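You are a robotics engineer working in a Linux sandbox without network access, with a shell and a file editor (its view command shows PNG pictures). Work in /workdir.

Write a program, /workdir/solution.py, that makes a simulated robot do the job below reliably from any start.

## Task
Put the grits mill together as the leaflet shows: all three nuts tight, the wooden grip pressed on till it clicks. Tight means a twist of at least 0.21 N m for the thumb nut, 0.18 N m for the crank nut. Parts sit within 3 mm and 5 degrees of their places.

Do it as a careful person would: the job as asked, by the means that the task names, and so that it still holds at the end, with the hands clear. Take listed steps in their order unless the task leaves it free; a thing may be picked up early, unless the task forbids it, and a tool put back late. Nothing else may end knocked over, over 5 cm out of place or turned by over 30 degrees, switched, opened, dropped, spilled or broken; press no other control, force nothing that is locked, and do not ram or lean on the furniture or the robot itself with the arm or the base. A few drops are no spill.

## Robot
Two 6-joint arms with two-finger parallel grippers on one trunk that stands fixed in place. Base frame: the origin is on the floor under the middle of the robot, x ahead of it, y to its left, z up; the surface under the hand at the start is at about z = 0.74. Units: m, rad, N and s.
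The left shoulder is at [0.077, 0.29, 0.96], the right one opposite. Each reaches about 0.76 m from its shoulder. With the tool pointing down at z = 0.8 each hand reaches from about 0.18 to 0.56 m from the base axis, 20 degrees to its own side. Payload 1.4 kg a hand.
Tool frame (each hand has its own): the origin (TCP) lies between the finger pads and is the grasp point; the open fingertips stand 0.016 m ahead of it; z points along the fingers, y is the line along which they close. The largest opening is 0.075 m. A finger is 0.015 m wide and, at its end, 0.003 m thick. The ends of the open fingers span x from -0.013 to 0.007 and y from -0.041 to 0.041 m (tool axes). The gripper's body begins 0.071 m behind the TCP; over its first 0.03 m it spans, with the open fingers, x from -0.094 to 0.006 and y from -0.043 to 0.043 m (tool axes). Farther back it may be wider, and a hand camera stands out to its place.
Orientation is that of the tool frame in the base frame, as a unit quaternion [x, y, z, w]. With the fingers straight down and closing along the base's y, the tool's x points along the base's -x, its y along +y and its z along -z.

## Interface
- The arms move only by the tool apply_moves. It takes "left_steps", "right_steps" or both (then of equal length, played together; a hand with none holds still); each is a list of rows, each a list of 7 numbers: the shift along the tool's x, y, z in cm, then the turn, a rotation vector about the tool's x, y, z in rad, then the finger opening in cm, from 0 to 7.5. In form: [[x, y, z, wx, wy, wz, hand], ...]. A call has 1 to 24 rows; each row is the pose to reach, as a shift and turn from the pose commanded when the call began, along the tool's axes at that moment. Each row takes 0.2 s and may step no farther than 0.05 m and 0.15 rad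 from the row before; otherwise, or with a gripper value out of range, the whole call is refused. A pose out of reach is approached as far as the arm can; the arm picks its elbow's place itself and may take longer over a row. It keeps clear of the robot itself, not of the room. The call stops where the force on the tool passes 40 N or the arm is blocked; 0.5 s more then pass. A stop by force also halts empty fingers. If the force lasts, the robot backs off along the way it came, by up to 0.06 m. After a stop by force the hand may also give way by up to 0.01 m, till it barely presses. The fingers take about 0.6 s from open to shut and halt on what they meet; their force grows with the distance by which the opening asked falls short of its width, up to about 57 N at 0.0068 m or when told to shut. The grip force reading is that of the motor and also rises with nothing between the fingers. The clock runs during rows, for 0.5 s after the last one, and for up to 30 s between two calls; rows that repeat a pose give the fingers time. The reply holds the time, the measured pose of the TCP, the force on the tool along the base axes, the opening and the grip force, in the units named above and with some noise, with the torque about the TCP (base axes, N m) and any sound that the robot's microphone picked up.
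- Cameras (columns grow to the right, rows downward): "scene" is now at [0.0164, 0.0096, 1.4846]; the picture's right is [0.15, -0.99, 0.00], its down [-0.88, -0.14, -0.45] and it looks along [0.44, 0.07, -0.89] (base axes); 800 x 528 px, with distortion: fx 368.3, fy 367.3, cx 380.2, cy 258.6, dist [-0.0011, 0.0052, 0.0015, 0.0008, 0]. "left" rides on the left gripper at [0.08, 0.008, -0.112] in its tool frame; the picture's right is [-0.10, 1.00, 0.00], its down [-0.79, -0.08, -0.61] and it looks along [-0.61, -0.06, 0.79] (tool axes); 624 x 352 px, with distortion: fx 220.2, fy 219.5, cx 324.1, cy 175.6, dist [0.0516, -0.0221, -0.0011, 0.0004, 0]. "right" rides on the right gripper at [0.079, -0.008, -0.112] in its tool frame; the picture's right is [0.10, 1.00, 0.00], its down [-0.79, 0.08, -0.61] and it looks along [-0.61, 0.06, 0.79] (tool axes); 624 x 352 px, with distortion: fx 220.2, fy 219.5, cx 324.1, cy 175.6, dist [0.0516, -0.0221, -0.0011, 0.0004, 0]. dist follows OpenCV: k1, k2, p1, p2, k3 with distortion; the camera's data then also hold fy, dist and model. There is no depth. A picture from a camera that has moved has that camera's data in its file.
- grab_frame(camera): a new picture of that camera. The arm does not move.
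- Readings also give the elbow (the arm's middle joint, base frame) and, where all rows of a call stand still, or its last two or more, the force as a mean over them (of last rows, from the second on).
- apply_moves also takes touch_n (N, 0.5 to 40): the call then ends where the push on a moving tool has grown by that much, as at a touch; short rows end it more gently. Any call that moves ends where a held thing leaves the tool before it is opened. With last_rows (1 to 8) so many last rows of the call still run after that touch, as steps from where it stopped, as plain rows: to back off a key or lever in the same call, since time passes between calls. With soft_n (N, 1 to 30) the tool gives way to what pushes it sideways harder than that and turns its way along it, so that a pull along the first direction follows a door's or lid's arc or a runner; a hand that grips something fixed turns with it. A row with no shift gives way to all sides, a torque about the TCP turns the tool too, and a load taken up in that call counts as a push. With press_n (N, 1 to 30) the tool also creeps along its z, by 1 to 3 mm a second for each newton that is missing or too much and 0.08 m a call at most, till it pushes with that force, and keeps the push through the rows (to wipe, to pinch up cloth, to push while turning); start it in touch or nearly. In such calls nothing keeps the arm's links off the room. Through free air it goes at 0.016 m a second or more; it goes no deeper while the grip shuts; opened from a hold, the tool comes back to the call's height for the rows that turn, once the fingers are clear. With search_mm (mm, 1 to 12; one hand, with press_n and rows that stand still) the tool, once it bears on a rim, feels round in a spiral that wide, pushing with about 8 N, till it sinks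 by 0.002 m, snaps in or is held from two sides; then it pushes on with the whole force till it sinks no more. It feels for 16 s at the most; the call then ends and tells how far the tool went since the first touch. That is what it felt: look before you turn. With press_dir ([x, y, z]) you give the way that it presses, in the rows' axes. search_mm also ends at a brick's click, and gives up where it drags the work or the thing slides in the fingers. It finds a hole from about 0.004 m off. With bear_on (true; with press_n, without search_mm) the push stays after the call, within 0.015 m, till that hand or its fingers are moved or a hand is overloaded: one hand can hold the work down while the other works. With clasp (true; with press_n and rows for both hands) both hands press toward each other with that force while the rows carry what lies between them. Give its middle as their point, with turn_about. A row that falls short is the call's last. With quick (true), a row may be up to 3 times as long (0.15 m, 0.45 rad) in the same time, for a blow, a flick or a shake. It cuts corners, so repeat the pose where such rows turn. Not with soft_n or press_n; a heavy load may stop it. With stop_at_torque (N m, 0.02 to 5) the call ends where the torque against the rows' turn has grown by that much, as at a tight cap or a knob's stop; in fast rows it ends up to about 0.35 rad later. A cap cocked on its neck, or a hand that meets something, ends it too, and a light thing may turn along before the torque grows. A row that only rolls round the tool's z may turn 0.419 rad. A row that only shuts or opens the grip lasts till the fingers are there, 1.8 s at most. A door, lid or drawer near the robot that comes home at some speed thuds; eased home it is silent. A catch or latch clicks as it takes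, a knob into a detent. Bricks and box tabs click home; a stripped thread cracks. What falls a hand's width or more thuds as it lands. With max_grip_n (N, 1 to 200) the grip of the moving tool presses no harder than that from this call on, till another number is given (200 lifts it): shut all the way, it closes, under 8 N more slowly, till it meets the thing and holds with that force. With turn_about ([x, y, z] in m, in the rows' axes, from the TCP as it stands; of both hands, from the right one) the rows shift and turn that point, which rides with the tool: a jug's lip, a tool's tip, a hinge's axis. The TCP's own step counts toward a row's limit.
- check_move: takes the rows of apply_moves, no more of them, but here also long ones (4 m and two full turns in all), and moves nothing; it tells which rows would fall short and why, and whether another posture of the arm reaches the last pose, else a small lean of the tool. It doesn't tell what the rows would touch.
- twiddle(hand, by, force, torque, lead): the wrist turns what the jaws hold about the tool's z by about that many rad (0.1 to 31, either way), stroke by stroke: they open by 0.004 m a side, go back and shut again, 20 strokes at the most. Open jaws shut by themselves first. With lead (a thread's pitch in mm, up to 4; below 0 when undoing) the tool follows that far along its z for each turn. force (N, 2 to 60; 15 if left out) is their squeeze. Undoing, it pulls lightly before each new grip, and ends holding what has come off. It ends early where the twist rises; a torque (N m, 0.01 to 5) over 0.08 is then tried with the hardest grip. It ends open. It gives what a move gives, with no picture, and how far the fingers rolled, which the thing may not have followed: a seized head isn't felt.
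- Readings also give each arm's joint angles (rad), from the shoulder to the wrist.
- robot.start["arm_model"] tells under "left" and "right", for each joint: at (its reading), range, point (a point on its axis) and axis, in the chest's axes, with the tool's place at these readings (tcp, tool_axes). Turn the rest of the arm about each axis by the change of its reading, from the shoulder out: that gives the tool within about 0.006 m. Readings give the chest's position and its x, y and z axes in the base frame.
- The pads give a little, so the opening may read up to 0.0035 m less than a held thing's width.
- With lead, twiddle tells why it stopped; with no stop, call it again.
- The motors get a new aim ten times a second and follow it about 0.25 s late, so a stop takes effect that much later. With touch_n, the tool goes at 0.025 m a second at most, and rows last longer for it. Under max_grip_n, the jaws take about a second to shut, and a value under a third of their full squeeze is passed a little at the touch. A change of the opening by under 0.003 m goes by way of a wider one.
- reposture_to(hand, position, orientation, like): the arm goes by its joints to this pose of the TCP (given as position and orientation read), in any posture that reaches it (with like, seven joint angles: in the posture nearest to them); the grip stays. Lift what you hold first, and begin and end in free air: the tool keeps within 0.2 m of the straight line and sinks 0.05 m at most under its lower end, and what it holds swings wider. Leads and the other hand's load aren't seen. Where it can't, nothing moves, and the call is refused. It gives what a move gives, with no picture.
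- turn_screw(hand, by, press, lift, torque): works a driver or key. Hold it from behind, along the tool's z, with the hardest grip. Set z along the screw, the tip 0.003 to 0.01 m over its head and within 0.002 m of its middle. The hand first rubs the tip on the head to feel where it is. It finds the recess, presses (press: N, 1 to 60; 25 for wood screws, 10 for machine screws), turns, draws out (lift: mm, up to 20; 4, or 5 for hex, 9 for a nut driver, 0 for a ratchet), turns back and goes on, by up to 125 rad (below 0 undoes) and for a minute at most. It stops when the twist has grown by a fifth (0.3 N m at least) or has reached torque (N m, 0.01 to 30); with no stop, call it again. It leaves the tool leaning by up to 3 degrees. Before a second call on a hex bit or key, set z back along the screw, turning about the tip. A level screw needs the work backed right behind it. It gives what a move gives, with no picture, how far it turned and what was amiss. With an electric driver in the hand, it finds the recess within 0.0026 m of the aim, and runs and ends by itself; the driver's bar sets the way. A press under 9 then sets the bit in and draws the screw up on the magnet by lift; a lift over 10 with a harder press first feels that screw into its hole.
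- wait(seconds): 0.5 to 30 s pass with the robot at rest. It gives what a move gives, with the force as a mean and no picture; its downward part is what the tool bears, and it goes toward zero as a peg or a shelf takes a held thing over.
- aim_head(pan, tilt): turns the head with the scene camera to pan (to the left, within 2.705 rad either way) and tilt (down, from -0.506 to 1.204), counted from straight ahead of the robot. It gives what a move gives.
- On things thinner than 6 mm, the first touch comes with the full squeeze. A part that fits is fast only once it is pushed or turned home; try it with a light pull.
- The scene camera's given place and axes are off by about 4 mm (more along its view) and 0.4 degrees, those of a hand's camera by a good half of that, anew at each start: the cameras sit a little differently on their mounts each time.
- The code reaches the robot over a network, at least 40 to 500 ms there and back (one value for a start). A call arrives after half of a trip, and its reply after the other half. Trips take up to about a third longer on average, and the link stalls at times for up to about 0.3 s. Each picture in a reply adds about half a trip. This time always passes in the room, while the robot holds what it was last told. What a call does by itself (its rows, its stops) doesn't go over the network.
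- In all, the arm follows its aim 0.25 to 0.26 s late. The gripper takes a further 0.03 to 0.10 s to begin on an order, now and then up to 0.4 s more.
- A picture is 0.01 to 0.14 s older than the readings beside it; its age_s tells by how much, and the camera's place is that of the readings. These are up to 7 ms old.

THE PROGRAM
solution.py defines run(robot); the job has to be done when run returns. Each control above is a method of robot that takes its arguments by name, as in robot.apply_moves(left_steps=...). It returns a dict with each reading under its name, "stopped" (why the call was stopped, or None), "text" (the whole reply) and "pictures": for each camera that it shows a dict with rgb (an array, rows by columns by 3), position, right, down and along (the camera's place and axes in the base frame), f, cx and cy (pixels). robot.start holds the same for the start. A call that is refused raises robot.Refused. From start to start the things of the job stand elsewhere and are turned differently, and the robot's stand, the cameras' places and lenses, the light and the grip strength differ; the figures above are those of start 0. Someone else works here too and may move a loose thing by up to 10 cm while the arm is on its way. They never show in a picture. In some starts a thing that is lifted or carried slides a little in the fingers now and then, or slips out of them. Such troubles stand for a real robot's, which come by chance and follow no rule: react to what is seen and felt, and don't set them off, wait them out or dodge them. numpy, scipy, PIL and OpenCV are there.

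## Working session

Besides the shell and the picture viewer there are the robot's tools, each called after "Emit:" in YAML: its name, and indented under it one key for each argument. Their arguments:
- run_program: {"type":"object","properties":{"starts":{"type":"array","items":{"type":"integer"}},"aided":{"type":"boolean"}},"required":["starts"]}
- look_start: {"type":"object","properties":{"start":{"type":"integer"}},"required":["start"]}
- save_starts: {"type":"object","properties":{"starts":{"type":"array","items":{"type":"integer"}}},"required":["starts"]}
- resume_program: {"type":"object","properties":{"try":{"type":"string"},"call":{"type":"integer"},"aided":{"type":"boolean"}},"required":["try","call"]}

Start 0 reads:
t: 0.0
left_position: [0.3101, 0.1221, 0.9666]
left_orientation: [0.005, 1.0, 0.001, 0.001]
left_wrist_force: [-0.3, 0.4, 0.1]
left_torque: [0.0, 0.0, 0.03]
left_grip_width: 0.0749
left_grip_force: 0.3
left_joint angles: [0.546, 0.274, 0.0, 1.564, 1.302, 1.574, 0.536]
left_elbow: [0.138, 0.2506, 1.2148]
right_position: [0.306, -0.1291, 0.9663]
right_orientation: [-0.007, 1.0, 0.004, -0.002]
right_wrist_force: [-0.3, 0.0, -0.4]
right_torque: [0.0, 0.0, 0.01]
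right_grip_width: 0.0751
right_grip_force: 0.0
right_joint angles: [0.529, 0.246, 0.0, 1.602, 1.292, 1.562, 0.517]
right_elbow: [0.1317, -0.2582, 1.2168]
chest position: [-0.0001, -0.0001, 0.9601]
chest axes: [[1.0, 0.0004, 0.0], [-0.0004, 1.0, 0.0], [0.0, 0.0, 1.0]]
head pan, tilt: [0.152, 1.107]
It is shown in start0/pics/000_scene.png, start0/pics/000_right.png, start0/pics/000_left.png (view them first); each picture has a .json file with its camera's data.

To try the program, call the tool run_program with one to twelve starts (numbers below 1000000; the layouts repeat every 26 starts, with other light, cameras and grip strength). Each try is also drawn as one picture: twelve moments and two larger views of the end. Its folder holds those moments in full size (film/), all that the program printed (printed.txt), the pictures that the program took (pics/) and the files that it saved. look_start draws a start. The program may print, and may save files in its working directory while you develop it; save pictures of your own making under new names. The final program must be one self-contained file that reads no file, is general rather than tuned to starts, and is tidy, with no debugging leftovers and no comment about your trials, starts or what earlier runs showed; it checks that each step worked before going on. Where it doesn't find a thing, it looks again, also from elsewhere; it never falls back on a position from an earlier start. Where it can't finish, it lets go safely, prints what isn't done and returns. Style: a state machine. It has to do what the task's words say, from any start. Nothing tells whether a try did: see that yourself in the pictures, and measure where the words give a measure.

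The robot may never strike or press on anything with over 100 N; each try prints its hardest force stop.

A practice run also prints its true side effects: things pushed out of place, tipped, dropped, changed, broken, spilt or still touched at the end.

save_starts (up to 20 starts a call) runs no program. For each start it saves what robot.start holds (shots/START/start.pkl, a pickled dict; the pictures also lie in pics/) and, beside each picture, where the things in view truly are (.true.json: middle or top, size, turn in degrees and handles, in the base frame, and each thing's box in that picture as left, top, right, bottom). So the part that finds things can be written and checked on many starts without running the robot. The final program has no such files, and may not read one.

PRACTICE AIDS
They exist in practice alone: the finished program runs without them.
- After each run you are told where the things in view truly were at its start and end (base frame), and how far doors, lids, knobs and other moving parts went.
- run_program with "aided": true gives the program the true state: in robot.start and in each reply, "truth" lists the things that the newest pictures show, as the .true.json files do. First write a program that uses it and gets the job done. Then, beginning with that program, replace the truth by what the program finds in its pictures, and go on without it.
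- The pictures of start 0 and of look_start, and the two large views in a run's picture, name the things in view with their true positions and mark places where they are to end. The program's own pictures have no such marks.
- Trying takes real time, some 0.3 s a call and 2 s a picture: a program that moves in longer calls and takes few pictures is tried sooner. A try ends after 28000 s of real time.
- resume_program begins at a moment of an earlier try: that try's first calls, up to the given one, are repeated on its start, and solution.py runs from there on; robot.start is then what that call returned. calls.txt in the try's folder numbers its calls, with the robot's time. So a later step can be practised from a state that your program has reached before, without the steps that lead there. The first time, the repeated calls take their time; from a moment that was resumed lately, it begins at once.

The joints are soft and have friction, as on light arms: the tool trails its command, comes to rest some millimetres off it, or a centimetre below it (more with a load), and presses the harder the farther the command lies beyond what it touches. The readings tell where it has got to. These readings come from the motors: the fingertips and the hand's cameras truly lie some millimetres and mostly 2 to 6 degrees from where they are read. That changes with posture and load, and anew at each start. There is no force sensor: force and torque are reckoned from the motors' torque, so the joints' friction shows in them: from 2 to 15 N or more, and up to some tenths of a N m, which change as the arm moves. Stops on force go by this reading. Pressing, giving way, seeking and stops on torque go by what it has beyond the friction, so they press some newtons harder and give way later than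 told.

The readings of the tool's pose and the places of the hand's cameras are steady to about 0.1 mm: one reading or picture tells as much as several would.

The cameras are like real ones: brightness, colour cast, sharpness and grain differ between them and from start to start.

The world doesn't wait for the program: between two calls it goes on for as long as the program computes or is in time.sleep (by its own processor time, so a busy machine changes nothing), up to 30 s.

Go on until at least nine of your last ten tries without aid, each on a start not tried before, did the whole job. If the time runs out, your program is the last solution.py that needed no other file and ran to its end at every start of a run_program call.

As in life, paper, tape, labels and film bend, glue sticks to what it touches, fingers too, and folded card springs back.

```bash
cd /workdir; ls -laR . | head -50; cat start0/pics/*.json; nproc; free -g; python3 -c "import cv2, scipy, numpy; print(cv2.__version__, scipy.__version__, numpy.__version__)"; pip list 2>/dev/null
```

```text
.:
total 16
drwxr-xr-x  4 agent agent 4096 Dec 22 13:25 .
drwxr-xr-x 22 root  root  4096 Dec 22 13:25 ..
drwxr-xr-x  2 agent agent 4096 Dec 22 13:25 pics
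drwxr-xr-x  3 agent agent 4096 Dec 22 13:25 start0

./pics:
total 8
drwxr-xr-x 2 agent agent 4096 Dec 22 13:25 .
drwxr-xr-x 4 agent agent 4096 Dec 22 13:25 ..

./start0:
total 12
drwxr-xr-x 3 agent agent 4096 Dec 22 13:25 .
drwxr-xr-x 4 agent agent 4096 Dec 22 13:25 ..
drwxr-xr-x 2 agent agent 4096 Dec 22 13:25 pics

./start0/pics:
total 1092
drwxr-xr-x 2 agent agent   4096 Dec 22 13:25 .
drwxr-xr-x 3 agent agent   4096 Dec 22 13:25 ..
-rw-r--r-- 1 agent agent    276 Jan  1  1970 000_left.json
-rw-r--r-- 1 agent agent 292050 Jan  1  1970 000_left.png
-rw-r--r-- 1 agent agent    277 Jan  1  1970 000_right.json
-rw-r--r-- 1 agent agent 291782 Jan  1  1970 000_right.png
-rw-r--r-- 1 agent agent    271 Jan  1  1970 000_scene.json
-rw-r--r-- 1 agent agent 504002 Jan  1  1970 000_scene.png
{"position": [0.2312, 0.1298, 1.079], "right": [0.1063, 0.9943, 0.0036], "down": [0.7838, -0.086, 0.6151], "along": [0.6118, -0.0627, -0.7885], "f": 220.2, "cx": 324.1, "cy": 175.6, "fy": 219.5, "dist": [0.0516, -0.0221, -0.0011, 0.0004, 0], "model": "radial", "age_s": 0.083}{"position": [0.2274, -0.1382, 1.0792], "right": [-0.1119, 0.9937, 0.0097], "down": [0.7871, 0.0827, 0.6113], "along": [0.6067, 0.076, -0.7913], "f": 220.2, "cx": 324.1, "cy": 175.6, "fy": 219.5, "dist": [0.0516, -0.0221, -0.0011, 0.0004, 0], "model": "radial", "age_s": 0.093}{"position": [0.0164, 0.0096, 1.4846], "right": [0.152, -0.9884, 0.0], "down": [-0.884, -0.136, -0.4472], "along": [0.442, 0.068, -0.8944], "f": 368.3, "cx": 380.2, "cy": 258.6, "fy": 367.3, "dist": [-0.0011, 0.0052, 0.0015, 0.0008, 0], "model": "radial", "age_s": 0.104}2
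               total        used        free      shared  buff/cache   available
Mem:               3           0           3           0           0           3
Swap:              0           0           0
4.12.0 1.16.1 2.3.5
```

View /workdir/start0/pics/000_scene.png

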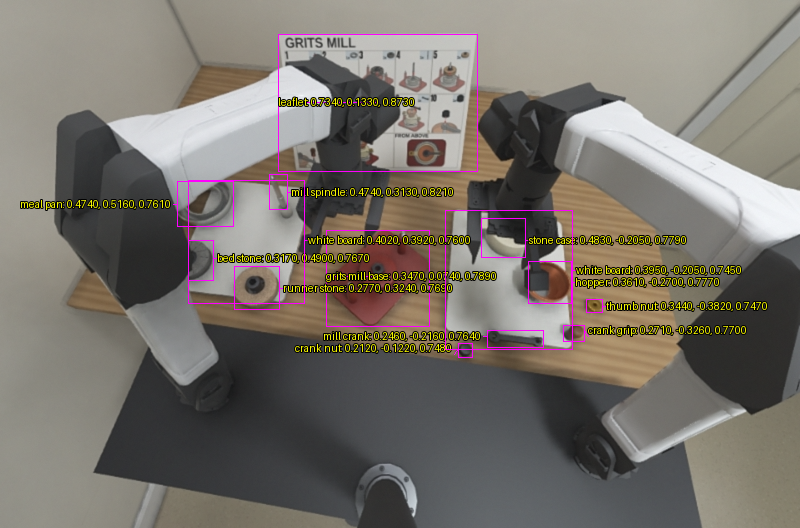

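View /workdir/start0/pics/000_right.png

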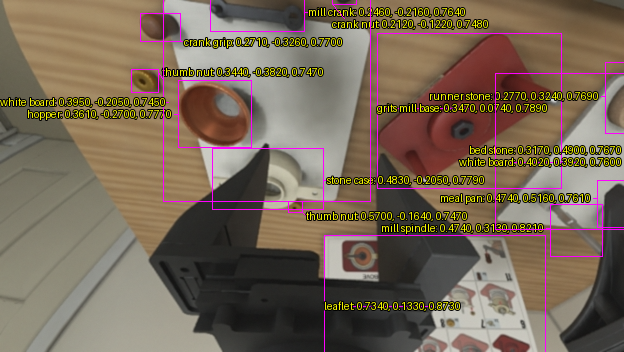

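View /workdir/start0/pics/000_left.png

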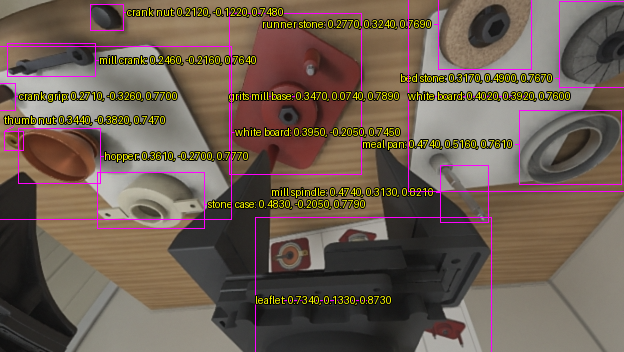

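Emit:
save_starts:
  starts: [0,1,2,3,4,5,6,7,8,9,10,11,12]

```text
shots/0: start.pkl, pics/000_scene.true.json, pics/000_right.true.json, pics/000_left.true.json
shots/1: start.pkl, pics/000_scene.true.json, pics/000_right.true.json, pics/000_left.true.json
shots/2: start.pkl, pics/000_scene.true.json, pics/000_right.true.json, pics/000_left.true.json
shots/3: start.pkl, pics/000_scene.true.json, pics/000_right.true.json, pics/000_left.true.json
shots/4: start.pkl, pics/000_scene.true.json, pics/000_right.true.json, pics/000_left.true.json
shots/5: start.pkl, pics/000_scene.true.json, pics/000_right.true.json, pics/000_left.true.json
shots/6: start.pkl, pics/000_scene.true.json, pics/000_right.true.json, pics/000_left.true.json
shots/7: start.pkl, pics/000_scene.true.json, pics/000_right.true.json, pics/000_left.true.json
shots/8: start.pkl, pics/000_scene.true.json, pics/000_right.true.json, pics/000_left.true.json
shots/9: start.pkl, pics/000_scene.true.json, pics/000_right.true.json, pics/000_left.true.json
shots/10: start.pkl, pics/000_scene.true.json, pics/000_right.true.json, pics/000_left.true.json
shots/11: start.pkl, pics/000_scene.true.json, pics/000_right.true.json, pics/000_left.true.json
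shots/12: start.pkl, pics/000_scene.true.json, pics/000_right.true.json, pics/000_left.true.json
```

```bash
cd /workdir; ls -R shots/0; cat shots/0/pics/000_scene.true.json; echo; python3 -c "
import pickle
d=pickle.load(open('shots/0/start.pkl','rb'))
for k,v in d.items():
    if k!='pictures': print(k, repr(v))
for k,v in d['pictures'].items(): print(k, {a:(b if a!='rgb' else b.shape) for a,b in v.items()})
"
```

```text
shots/0:
pics
start.pkl

shots/0/pics:
000_left.json
000_left.png
000_left.true.json
000_right.json
000_right.png
000_right.true.json
000_scene.json
000_scene.png
000_scene.true.json
{"time_s": 0.0, "things": [{"name": "grits mill base", "centre": [0.347, 0.074, 0.789], "size": [0.2, 0.144, 0.097], "yaw": -34.0, "tilt": 0, "foot_top_z": [0.74, 0.837], "box": [326, 230, 429, 326]}, {"name": "meal pan", "centre": [0.474, 0.516, 0.761], "size": [0.132, 0.132, 0.022], "yaw": 105.0, "tilt": 0, "foot_top_z": [0.75, 0.772], "box": [177, 181, 233, 226]}, {"name": "bed stone", "centre": [0.317, 0.49, 0.767], "size": [0.09, 0.09, 0.034], "yaw": 29.0, "tilt": 0, "foot_top_z": [0.75, 0.784], "box": [188, 240, 213, 280]}, {"name": "mill spindle", "centre": [0.474, 0.313, 0.821], "size": [0.016, 0.014, 0.143], "yaw": -89.0, "tilt": 0, "foot_top_z": [0.75, 0.893], "box": [269, 174, 287, 209]}, {"name": "runner stone", "centre": [0.277, 0.324, 0.769], "size": [0.09, 0.09, 0.038], "yaw": -77.0, "tilt": 0, "foot_top_z": [0.75, 0.788], "box": [234, 266, 279, 309]}, {"name": "stone case", "centre": [0.483, -0.205, 0.779], "size": [0.182, 0.102, 0.058], "yaw": -90.0, "tilt": 0, "foot_top_z": [0.75, 0.808], "box": [481, 218, 525, 257]}, {"name": "hopper", "centre": [0.361, -0.27, 0.777], "size": [0.086, 0.086, 0.054], "yaw": 153.0, "tilt": 0, "foot_top_z": [0.75, 0.804],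 "box": [528, 261, 571, 303]}, {"name": "mill crank", "centre": [0.246, -0.216, 0.764], "size": [0.105, 0.024, 0.028], "yaw": -89.0, "tilt": 0, "foot_top_z": [0.75, 0.778], "box": [487, 330, 543, 347]}, {"name": "thumb nut", "centre": [0.344, -0.382, 0.747], "size": [0.028, 0.028, 0.015], "yaw": 30.0, "tilt": 0, "foot_top_z": [0.74, 0.755], "box": [586, 299, 602, 312]}, {"name": "thumb nut", "centre": [0.57, -0.164, 0.747], "size": [0.028, 0.028, 0.015], "yaw": -134.0, "tilt": 0, "foot_top_z": [0.74, 0.755]}, {"name": "crank nut", "centre": [0.212, -0.122, 0.748], "size": [0.026, 0.026, 0.016], "yaw": 1.0, "tilt": 0, "foot_top_z": [0.74, 0.756], "box": [458, 343, 472, 357]}, {"name": "crank grip", "centre": [0.271, -0.326, 0.77], "size": [0.026, 0.026, 0.041], "yaw": 6.0, "tilt": 0, "foot_top_z": [0.75, 0.791], "box": [563, 325, 584, 341]}, {"name": "white board", "centre": [0.395, -0.205, 0.745], "size": [0.25, 0.3, 0.01], "yaw": -90.0, "tilt": 0, "foot_top_z": [0.74, 0.75], "box": [445, 210, 572, 349]}, {"name": "white board", "centre": [0.402, 0.392, 0.76], "size": [0.25, 0.3, 0.04], "yaw": -89.0, "tilt": 0, "foot_top_z": [0.74, 0.78], "box": [188, 180, 304, 303]}, {"name": "leaflet", "centre": [0.734, 0.133, 0.873], "size": [0.42, 0.193, 0.265], "yaw": -82.0, "tilt": 0, "foot_top_z": [0.74, 1.005], "box": [278, 34, 477, 171]}]}
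stopped None
text 't: 0.0\nleft_position: [0.3101, 0.1221, 0.9666]\nleft_orientation: [0.005, 1.0, 0.001, 0.001]\nleft_wrist_force: [-0.3, 0.4, 0.1]\nleft_torque: [0.0, 0.0, 0.03]\nleft_grip_width: 0.0749\nleft_grip_force: 0.3\nleft_joint angles: [0.546, 0.274, 0.0, 1.564, 1.302, 1.574, 0.536]\nleft_elbow: [0.138, 0.2506, 1.2148]\nright_position: [0.306, -0.1291, 0.9663]\nright_orientation: [-0.007, 1.0, 0.004, -0.002]\nright_wrist_force: [-0.3, 0.0, -0.4]\nright_torque: [0.0, 0.0, 0.01]\nright_grip_width: 0.0751\nright_grip_force: 0.0\nright_joint angles: [0.529, 0.246, 0.0, 1.602, 1.292, 1.562, 0.517]\nright_elbow: [0.1317, -0.2582, 1.2168]\nchest position: [-0.0001, -0.0001, 0.9601]\nchest axes: [[1.0, 0.0004, 0.0], [-0.0004, 1.0, 0.0], [0.0, 0.0, 1.0]]\nhead pan, tilt: [0.152, 1.107]'
t 0.0
left_position [0.3101, 0.1221, 0.9666]
left_orientation [0.005, 1.0, 0.001, 0.001]
left_wrist_force [-0.3, 0.4, 0.1]
left_torque [0.0, 0.0, 0.03]
left_grip_width 0.0749
left_grip_force 0.3
left_joint angles [0.546, 0.274, 0.0, 1.564, 1.302, 1.574, 0.536]
left_elbow [0.138, 0.2506, 1.2148]
right_position [0.306, -0.1291, 0.9663]
right_orientation [-0.007, 1.0, 0.004, -0.002]
right_wrist_force [-0.3, 0.0, -0.4]
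right_torque [0.0, 0.0, 0.01]
right_grip_width 0.0751
right_grip_force 0.0
right_joint angles [0.529, 0.246, 0.0, 1.602, 1.292, 1.562, 0.517]
right_elbow [0.1317, -0.2582, 1.2168]
chest position [-0.0001, -0.0001, 0.9601]
chest axes [[1.0, 0.0004, 0.0], [-0.0004, 1.0, 0.0], [0.0, 0.0, 1.0]]
head pan, tilt [0.152, 1.107]
arm_model {'left': {'at': [0.54646, 0.27471, 0.0, 1.56451, 1.30149, 1.57376, 0.53634], 'range': [[-2.58309, 3.01942], [-1.53589, 2.05949], [0.0, 0.0], [0.03491, 3.05433], [-1.53589, 1.53589], [0.03491, 3.10669], [-2.05949, 2.05949]], 'point': [[0.06, 0.3, -0.0409], [0.0771, 0.2896, 0.0], [0.0771, 0.2896, 0.0], [0.1382, 0.2524, 0.2541], [0.3537, 0.1213, 0.247], [0.3875, 0.1008, 0.173], [0.3538, 0.1214, 0.1377]], 'axis': [[0.0, 0.0, -1.0], [0.5197, 0.8543, 0.0], [0.0, 0.0, 0.0], [0.5197, 0.8543, 0.0], [0.5197, 0.8543, 0.0], [0.8543, -0.5197, 0.0009], [-0.0024, -0.0021, 1.0]], 'slides': [False, False, False, False, False, False, False], 'tcp': [0.3101, 0.1221, 0.0066], 'tool_axes': [[-0.9999, 0.0102, -0.0023], [0.0102, 0.9999, 0.0021], [0.0024, 0.0021, -1.0]]}, 'right': {'at': [0.52936, 0.24609, 0.0, 1.60256, 1.29189, 1.56155, 0.51609], 'range': [[-2.58309, 3.01942], [-1.53589, 2.05949], [0.0, 0.0], [0.03491, 3.05433], [-1.53589, 1.53589], [0.03491, 3.10669], [-2.05949, 2.05949]], 'point': [[0.06, -0.3, -0.0409], [0.0773, -0.2899, 0.0], [0.0773, -0.2899, 0.0], [0.1328, -0.2574, 0.256], [0.3503, -0.1301, 0.2466], [0.3845, -0.1102, 0.1726], [0.3503, -0.1298, 0.1373]], 'axis': [[0.0, 0.0, 1.0], [-0.505, 0.8631, 0.0], [0.0, 0.0, 0.0], [-0.505, 0.8631, 0.0], [-0.505, 0.8631, 0.0], [-0.8631, -0.505, -0.0011], [-0.0037, 0.0085, -1.0]], 'slides': [False, False, False, False, False, False, False], 'tcp': [0.3058, -0.1293, 0.0064], 'tool_axes': [[-0.9999, -0.0132, 0.0036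], [-0.0132, 0.9999, 0.0086], [-0.0037, 0.0085, -1.0]]}}
scene {'position': array([0.0164, 0.0096, 1.4846]), 'right': array([ 0.152 , -0.9884,  0.    ]), 'down': array([-0.884 , -0.136 , -0.4472]), 'along': array([ 0.442 ,  0.068 , -0.8944]), 'f': 368.3, 'cx': 380.2, 'cy': 258.6, 'fy': 367.3, 'dist': array([-0.0011,  0.0052,  0.0015,  0.0008,  0.    ]), 'model': 'radial', 'age_s': 0.104, 'rgb': (528, 800, 3)}
right {'position': array([ 0.2274, -0.1382,  1.0792]), 'right': array([-0.1119,  0.9937,  0.0097]), 'down': array([0.7871, 0.0827, 0.6113]), 'along': array([ 0.6067,  0.076 , -0.7913]), 'f': 220.2, 'cx': 324.1, 'cy': 175.6, 'fy': 219.5, 'dist': array([ 0.0516, -0.0221, -0.0011,  0.0004,  0.    ]), 'model': 'radial', 'age_s': 0.093, 'rgb': (352, 624, 3)}
left {'position': array([0.2312, 0.1298, 1.079 ]), 'right': array([0.1063, 0.9943, 0.0036]), 'down': array([ 0.7838, -0.086 ,  0.6151]), 'along': array([ 0.6118, -0.0627, -0.7885]), 'f': 220.2, 'cx': 324.1, 'cy': 175.6, 'fy': 219.5, 'dist': array([ 0.0516, -0.0221, -0.0011,  0.0004,  0.    ]), 'model': 'radial', 'age_s': 0.083, 'rgb': (352, 624, 3)}
```

Emit:
save_starts:
  starts: [13,14,15,16,17,18,19,20,21,22,23,24,25,26,27,52]

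```text
shots/13: start.pkl, pics/000_scene.true.json, pics/000_right.true.json, pics/000_left.true.json
shots/14: start.pkl, pics/000_scene.true.json, pics/000_right.true.json, pics/000_left.true.json
shots/15: start.pkl, pics/000_scene.true.json, pics/000_right.true.json, pics/000_left.true.json
shots/16: start.pkl, pics/000_scene.true.json, pics/000_right.true.json, pics/000_left.true.json
shots/17: start.pkl, pics/000_scene.true.json, pics/000_right.true.json, pics/000_left.true.json
shots/18: start.pkl, pics/000_scene.true.json, pics/000_right.true.json, pics/000_left.true.json
shots/19: start.pkl, pics/000_scene.true.json, pics/000_right.true.json, pics/000_left.true.json
shots/20: start.pkl, pics/000_scene.true.json, pics/000_right.true.json, pics/000_left.true.json
shots/21: start.pkl, pics/000_scene.true.json, pics/000_right.true.json, pics/000_left.true.json
shots/22: start.pkl, pics/000_scene.true.json, pics/000_right.true.json, pics/000_left.true.json
shots/23: start.pkl, pics/000_scene.true.json, pics/000_right.true.json, pics/000_left.true.json
shots/24: start.pkl, pics/000_scene.true.json, pics/000_right.true.json, pics/000_left.true.json
shots/25: start.pkl, pics/000_scene.true.json, pics/000_right.true.json, pics/000_left.true.json
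shots/26: start.pkl, pics/000_scene.true.json, pics/000_right.true.json, pics/000_left.true.json
shots/27: start.pkl, pics/000_scene.true.json, pics/000_right.true.json, pics/000_left.true.json
shots/52: start.pkl, pics/000_scene.true.json, pics/000_right.true.json, pics/000_left.true.json
```

```bash
cd /workdir; mkdir -p v; python3 -c "
import cv2, numpy as np, json
ims=[cv2.imread(f'shots/{i}/pics/000_scene.png') for i in range(12)]
print([i.shape for i in ims])
ims=[cv2.resize(i,(600,396)) for i in ims]
cv2.imwrite('v/a.png',np.vstack([np.hstack(ims[i*3:i*3+3]) for i in range(4)]))
for i in list(range(28))+[52]:
    t=json.load(open(f'shots/{i}/pics/000_scene.true.json'))['things']
    print(i, ' | '.join('%s %.3f %.3f %d'%(x['name'].replace('grits mill ','').replace('mill ','').replace(' stone','').replace('white ',''),x['centre'][0],x['centre'][1],x['yaw']) for x in t))
"
```

```text
[(528, 800, 3), (528, 800, 3), (528, 800, 3), (528, 800, 3), (528, 800, 3), (528, 800, 3), (528, 800, 3), (528, 800, 3), (528, 800, 3), (528, 800, 3), (528, 800, 3), (528, 800, 3)]
0 base 0.347 0.074 -34 | meal pan 0.474 0.516 105 | bed 0.317 0.490 29 | spindle 0.474 0.313 -89 | runner 0.277 0.324 -77 | stone case 0.483 -0.205 -90 | hopper 0.361 -0.270 153 | crank 0.246 -0.216 -89 | thumb nut 0.344 -0.382 30 | thumb nut 0.570 -0.164 -134 | crank nut 0.212 -0.122 1 | crank grip 0.271 -0.326 6 | board 0.395 -0.205 -90 | board 0.402 0.392 -89 | leaflet 0.734 0.133 -82
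1 base 0.472 -0.068 162 | meal pan 0.480 0.333 -118 | bed 0.428 0.117 15 | spindle 0.431 0.211 -95 | runner 0.243 0.192 171 | stone case 0.509 -0.350 0 | hopper 0.343 -0.391 34 | crank 0.262 -0.095 -20 | thumb nut 0.354 -0.292 -33 | thumb nut 0.228 -0.368 150 | crank nut 0.341 -0.485 -23 | crank grip 0.325 -0.162 -176 | board 0.395 -0.305 -90 | board 0.369 0.298 -95
2 base 0.486 -0.007 108 | meal pan 0.462 0.404 22 | bed 0.240 0.364 -48 | spindle 0.499 0.245 -79 | runner 0.265 0.218 69 | stone case 0.558 -0.354 -23 | hopper 0.277 -0.048 -104 | crank 0.290 -0.163 -31 | thumb nut 0.202 -0.384 45 | thumb nut 0.277 -0.356 -29 | crank nut 0.368 -0.376 127 | crank grip 0.494 -0.224 157 | board 0.405 -0.287 -94 | board 0.416 0.311 -79 | leaflet 0.724 -0.041 -87
3 base 0.527 0.118 75 | meal pan 0.520 0.533 -117 | bed 0.272 0.533 64 | spindle 0.482 0.335 -96 | runner 0.306 0.321 -60 | stone case 0.591 -0.211 -11 | hopper 0.283 0.056 22 | crank 0.391 -0.251 98 | thumb nut 0.266 -0.315 84 | thumb nut 0.441 -0.063 -11 | crank nut 0.532 -0.082 175 | crank grip 0.381 -0.348 -117 | board 0.421 0.422 -96 | board 0.445 -0.205 -90
4 base 0.460 0.167 3 | meal pan 0.585 0.450 -53 | bed 0.377 0.574 -103 | spindle 0.494 0.331 -98 | runner 0.400 0.430 -151 | stone case 0.586 -0.203 -78 | hopper 0.412 -0.076 -100 | crank 0.448 -0.239 -117 | thumb nut 0.323 0.081 -83 | thumb nut 0.370 0.013 -158 | crank nut 0.374 -0.369 115 | crank grip 0.308 -0.355 -19 | board 0.435 0.420 -98 | board 0.449 -0.198 -90
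5 base 0.492 -0.003 180 | meal pan 0.547 0.444 161 | bed 0.295 0.370 -125 | spindle 0.540 0.282 -71 | runner 0.410 0.230 162 | stone case 0.568 -0.297 96 | hopper 0.315 -0.076 137 | crank 0.494 -0.122 16 | thumb nut 0.258 -0.248 4 | thumb nut 0.319 -0.190 14 | crank nut 0.321 -0.434 114 | crank grip 0.303 -0.280 159 | board 0.445 -0.255 -90 | board 0.448 0.335 -71
6 base 0.398 0.070 -130 | meal pan 0.532 0.441 -60 | bed 0.292 0.496 -173 | spindle 0.444 0.298 -90 | runner 0.292 0.317 -90 | stone case 0.447 -0.201 85 | hopper 0.210 -0.098 -103 | crank 0.275 -0.440 122 | thumb nut 0.342 -0.089 11 | thumb nut 0.297 -0.261 177 | crank nut 0.273 -0.361 163 | crank grip 0.406 -0.402 176 | board 0.345 -0.255 -90 | board 0.375 0.378 -90 | leaflet 0.718 0.071 -79
7 base 0.537 0.069 -29 | meal pan 0.612 0.434 23 | bed 0.334 0.483 -115 | spindle 0.544 0.301 -97 | runner 0.321 0.318 -123 | stone case 0.612 -0.256 -17 | hopper 0.317 -0.233 72 | crank 0.380 -0.381 70 | thumb nut 0.359 -0.137 16 | thumb nut 0.263 -0.075 -34 | crank nut 0.384 0.049 4 | crank grip 0.296 -0.379 -62 | board 0.445 -0.205 -90 | board 0.484 0.389 -97
8 base 0.600 0.067 -69 | meal pan 0.637 0.446 -140 | bed 0.448 0.429 145 | spindle 0.546 0.288 -96 | runner 0.389 0.290 119 | stone case 0.680 -0.305 13 | hopper 0.400 0.049 11 | crank 0.384 -0.204 -7 | thumb nut 0.519 -0.189 54 | thumb nut 0.338 -0.341 -40 | crank nut 0.517 -0.118 68 | crank grip 0.368 -0.049 -94 | board 0.484 0.374 -96 | board 0.509 -0.237 -98
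9 base 0.574 0.024 -117 | meal pan 0.561 0.426 -82 | bed 0.383 0.403 -173 | spindle 0.571 0.263 -86 | runner 0.466 0.240 -145 | stone case 0.620 -0.239 -115 | hopper 0.369 0.081 -164 | crank 0.494 -0.410 138 | thumb nut 0.464 -0.269 24 | thumb nut 0.403 -0.274 -95 | crank nut 0.404 -0.068 -7 | crank grip 0.413 -0.397 -128 | board 0.495 -0.255 -90 | board 0.496 0.339 -86
10 base 0.380 0.108 139 | meal pan 0.597 0.451 -10 | bed 0.378 0.608 -45 | spindle 0.482 0.336 -102 | runner 0.388 0.468 -104 | stone case 0.496 -0.238 -79 | hopper 0.320 -0.389 -14 | crank 0.300 -0.175 -93 | thumb nut 0.334 -0.049 -165 | thumb nut 0.234 -0.162 36 | crank nut 0.213 0.031 -22 | crank grip 0.343 -0.202 -167 | board 0.395 -0.205 -90 | board 0.430 0.429 -102
11 base 0.399 0.052 -85 | meal pan 0.507 0.360 -68 | bed 0.359 0.470 -9 | spindle 0.449 0.249 -92 | runner 0.224 0.245 -41 | stone case 0.442 -0.305 -85 | hopper 0.230 -0.001 117 | crank 0.374 -0.123 -60 | thumb nut 0.203 0.131 108 | thumb nut 0.521 -0.112 160 | crank grip 0.228 -0.287 -113 | board 0.381 0.331 -92 | board 0.345 -0.255 -90 | leaflet 0.684 0.037 -97
12 base 0.408 -0.045 178 | meal pan 0.652 0.285 96 | bed 0.370 0.429 169 | spindle 0.540 0.189 -95 | runner 0.339 0.211 -98 | stone case 0.614 -0.395 82 | hopper 0.588 -0.034 -28 | crank 0.421 -0.182 -174 | thumb nut 0.329 -0.236 86 | thumb nut 0.393 -0.531 153 | crank nut 0.338 -0.494 138 | crank grip 0.457 -0.364 102 | board 0.477 0.275 -95 | board 0.498 -0.364 -94
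13 base 0.445 0.140 2 | meal pan 0.603 0.597 43 | bed 0.352 0.439 -76 | spindle 0.596 0.407 -82 | runner 0.508 0.338 9 | stone case 0.590 -0.085 82 | hopper 0.393 -0.029 61 | crank 0.369 -0.259 110 | thumb nut 0.327 0.272 -11 | thumb nut 0.606 -0.216 111 | crank nut 0.524 -0.234 -8 | crank grip 0.357 -0.172 12 | board 0.494 -0.150 -91 | board 0.515 0.477 -82
14 base 0.394 0.074 -177 | meal pan 0.608 0.074 76 | bed 0.684 0.339 166 | spindle 0.576 0.264 -88 | runner 0.478 0.307 -60 | stone case 0.574 -0.377 64 | hopper 0.531 -0.197 -43 | crank 0.383 -0.277 -169 | thumb nut 0.405 -0.105 93 | thumb nut 0.302 -0.086 32 | crank nut 0.384 -0.409 -121 | crank grip 0.442 -0.435 40 | board 0.503 0.342 -88 | board 0.495 -0.255 -90
15 base 0.399 0.160 172 | meal pan 0.588 0.474 -76 | bed 0.386 0.521 -164 | spindle 0.563 0.372 -79 | runner 0.629 0.296 63 | stone case 0.586 -0.147 105 | hopper 0.427 -0.316 4 | crank 0.632 0.124 33 | thumb nut 0.434 -0.011 -73 | thumb nut 0.306 -0.180 -124 | crank nut 0.573 0.051 -156 | crank grip 0.375 -0.138 -175 | board 0.464 -0.146 -85 | board 0.479 0.437 -79
16 base 0.494 -0.062 57 | meal pan 0.488 0.349 21 | bed 0.313 0.384 74 | spindle 0.450 0.174 -97 | runner 0.232 0.043 57 | stone case 0.507 -0.448 57 | hopper 0.290 -0.154 45 | crank 0.252 -0.363 129 | thumb nut 0.372 -0.495 42 | thumb nut 0.293 -0.502 -157 | crank nut 0.199 -0.466 7 | crank grip 0.368 -0.349 -47 | board 0.395 -0.355 -90 | board 0.390 0.261 -97
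17 base 0.372 0.159 -29 | meal pan 0.484 0.505 106 | bed 0.324 0.571 90 | spindle 0.490 0.342 -89 | runner 0.300 0.374 12 | stone case 0.565 -0.179 88 | hopper 0.573 0.028 57 | crank 0.261 -0.297 -111 | thumb nut 0.418 -0.098 -12 | thumb nut 0.466 -0.297 -124 | crank nut 0.337 -0.278 -75 | crank grip 0.413 -0.262 -153 | board 0.445 -0.155 -90 | board 0.419 0.421 -89
18 base 0.505 0.046 155 | meal pan 0.537 0.447 -39 | bed 0.359 0.425 161 | spindle 0.521 0.223 -96 | runner 0.325 0.234 -73 | stone case 0.575 -0.309 90 | hopper 0.300 0.080 74 | crank 0.408 -0.354 89 | thumb nut 0.268 -0.284 -38 | thumb nut 0.426 -0.122 -18 | crank nut 0.507 -0.179 73 | crank grip 0.356 -0.098 5 | board 0.445 -0.255 -90 | board 0.459 0.310 -96
19 base 0.536 0.018 -17 | meal pan 0.491 0.412 -72 | bed 0.296 0.454 -86 | spindle 0.503 0.239 -86 | runner 0.385 0.234 145 | stone case 0.574 -0.338 78 | hopper 0.413 -0.207 -2 | crank 0.454 -0.467 65 | thumb nut 0.547 -0.153 80 | thumb nut 0.316 -0.117 7 | crank nut 0.257 -0.391 175 | crank grip 0.267 -0.175 -149 | board 0.428 0.315 -86 | board 0.457 -0.315 -88
20 base 0.388 0.129 83 | meal pan 0.466 0.522 2 | bed 0.302 0.552 -77 | spindle 0.447 0.323 -95 | runner 0.246 0.354 114 | stone case 0.490 -0.259 33 | hopper 0.291 -0.359 45 | crank 0.247 0.029 86 | thumb nut 0.404 -0.137 -115 | thumb nut 0.275 -0.182 67 | crank nut 0.336 -0.078 -16 | crank grip 0.205 -0.095 121 | board 0.436 -0.183 -85 | board 0.384 0.409 -95
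21 base 0.385 0.001 -180 | meal pan 0.513 0.375 -27 | bed 0.233 0.377 -43 | spindle 0.459 0.220 -86 | runner 0.229 0.232 -59 | stone case 0.376 -0.232 -8 | hopper 0.552 -0.025 -170 | crank 0.388 -0.454 -7 | thumb nut 0.223 -0.319 -4 | thumb nut 0.573 -0.116 130 | crank nut 0.229 -0.117 82 | crank grip 0.554 -0.174 149 | board 0.383 0.295 -86 | board 0.411 -0.309 -92
22 base 0.477 0.106 -58 | meal pan 0.462 0.532 107 | bed 0.250 0.442 20 | spindle 0.457 0.345 -89 | runner 0.279 0.200 -173 | stone case 0.513 -0.123 11 | hopper 0.277 0.022 -56 | crank 0.383 -0.218 4 | thumb nut 0.255 -0.136 47 | thumb nut 0.396 -0.347 -57 | crank nut 0.224 -0.270 21 | crank grip 0.311 -0.122 -103 | board 0.416 -0.203 -96 | board 0.385 0.423 -89
23 base 0.448 0.137 -155 | meal pan 0.482 0.556 74 | bed 0.308 0.545 81 | spindle 0.507 0.357 -81 | runner 0.342 0.387 70 | stone case 0.583 -0.278 -67 | hopper 0.448 -0.092 152 | crank 0.341 -0.356 -172 | thumb nut 0.271 -0.265 17 | thumb nut 0.629 -0.143 114 | crank nut 0.555 -0.063 114 | crank grip 0.354 -0.256 13 | board 0.445 -0.205 -90 | board 0.425 0.425 -81
24 base 0.344 0.179 147 | meal pan 0.459 0.626 -3 | bed 0.264 0.525 14 | spindle 0.514 0.416 -76 | runner 0.281 0.372 0 | stone case 0.528 -0.253 -177 | hopper 0.462 -0.007 -31 | crank 0.274 -0.322 155 | thumb nut 0.575 -0.028 -13 | thumb nut 0.367 -0.315 -145 | crank nut 0.282 -0.051 -16 | crank grip 0.405 -0.115 128 | board 0.427 0.477 -76 | board 0.395 -0.155 -90
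25 base 0.519 0.044 94 | meal pan 0.527 0.358 -175 | bed 0.339 0.441 -116 | spindle 0.491 0.255 -93 | runner 0.274 0.247 -55 | stone case 0.529 -0.285 -103 | hopper 0.296 0.042 -136 | crank 0.334 -0.306 -150 | thumb nut 0.260 -0.071 18 | thumb nut 0.583 -0.094 -89 | crank nut 0.385 -0.092 34 | crank grip 0.274 -0.127 -70 | board 0.425 0.339 -93 | board 0.445 -0.255 -90
26 base 0.347 0.074 -34 | meal pan 0.474 0.516 105 | bed 0.317 0.490 29 | spindle 0.474 0.313 -89 | runner 0.277 0.324 -77 | stone case 0.483 -0.205 -90 | hopper 0.361 -0.270 153 | crank 0.246 -0.216 -89 | thumb nut 0.344 -0.382 30 | thumb nut 0.570 -0.164 -134 | crank nut 0.212 -0.122 1 | crank grip 0.271 -0.326 6 | board 0.395 -0.205 -90 | board 0.402 0.392 -89
27 base 0.472 -0.068 162 | meal pan 0.480 0.333 -118 | bed 0.428 0.117 15 | spindle 0.431 0.211 -95 | runner 0.243 0.192 171 | stone case 0.509 -0.350 0 | hopper 0.343 -0.391 34 | crank 0.262 -0.095 -20 | thumb nut 0.354 -0.292 -33 | thumb nut 0.228 -0.368 150 | crank nut 0.341 -0.485 -23 | crank grip 0.325 -0.162 -176 | board 0.395 -0.305 -90 | board 0.369 0.298 -95
52 base 0.347 0.074 -34 | meal pan 0.474 0.516 105 | bed 0.317 0.490 29 | spindle 0.474 0.313 -89 | runner 0.277 0.324 -77 | stone case 0.483 -0.205 -90 | hopper 0.361 -0.270 153 | crank 0.246 -0.216 -89 | thumb nut 0.344 -0.382 30 | thumb nut 0.570 -0.164 -134 | crank nut 0.212 -0.122 1 | crank grip 0.271 -0.326 6 | board 0.395 -0.205 -90 | board 0.402 0.392 -89 | leaflet 0.734 0.133 -82
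```

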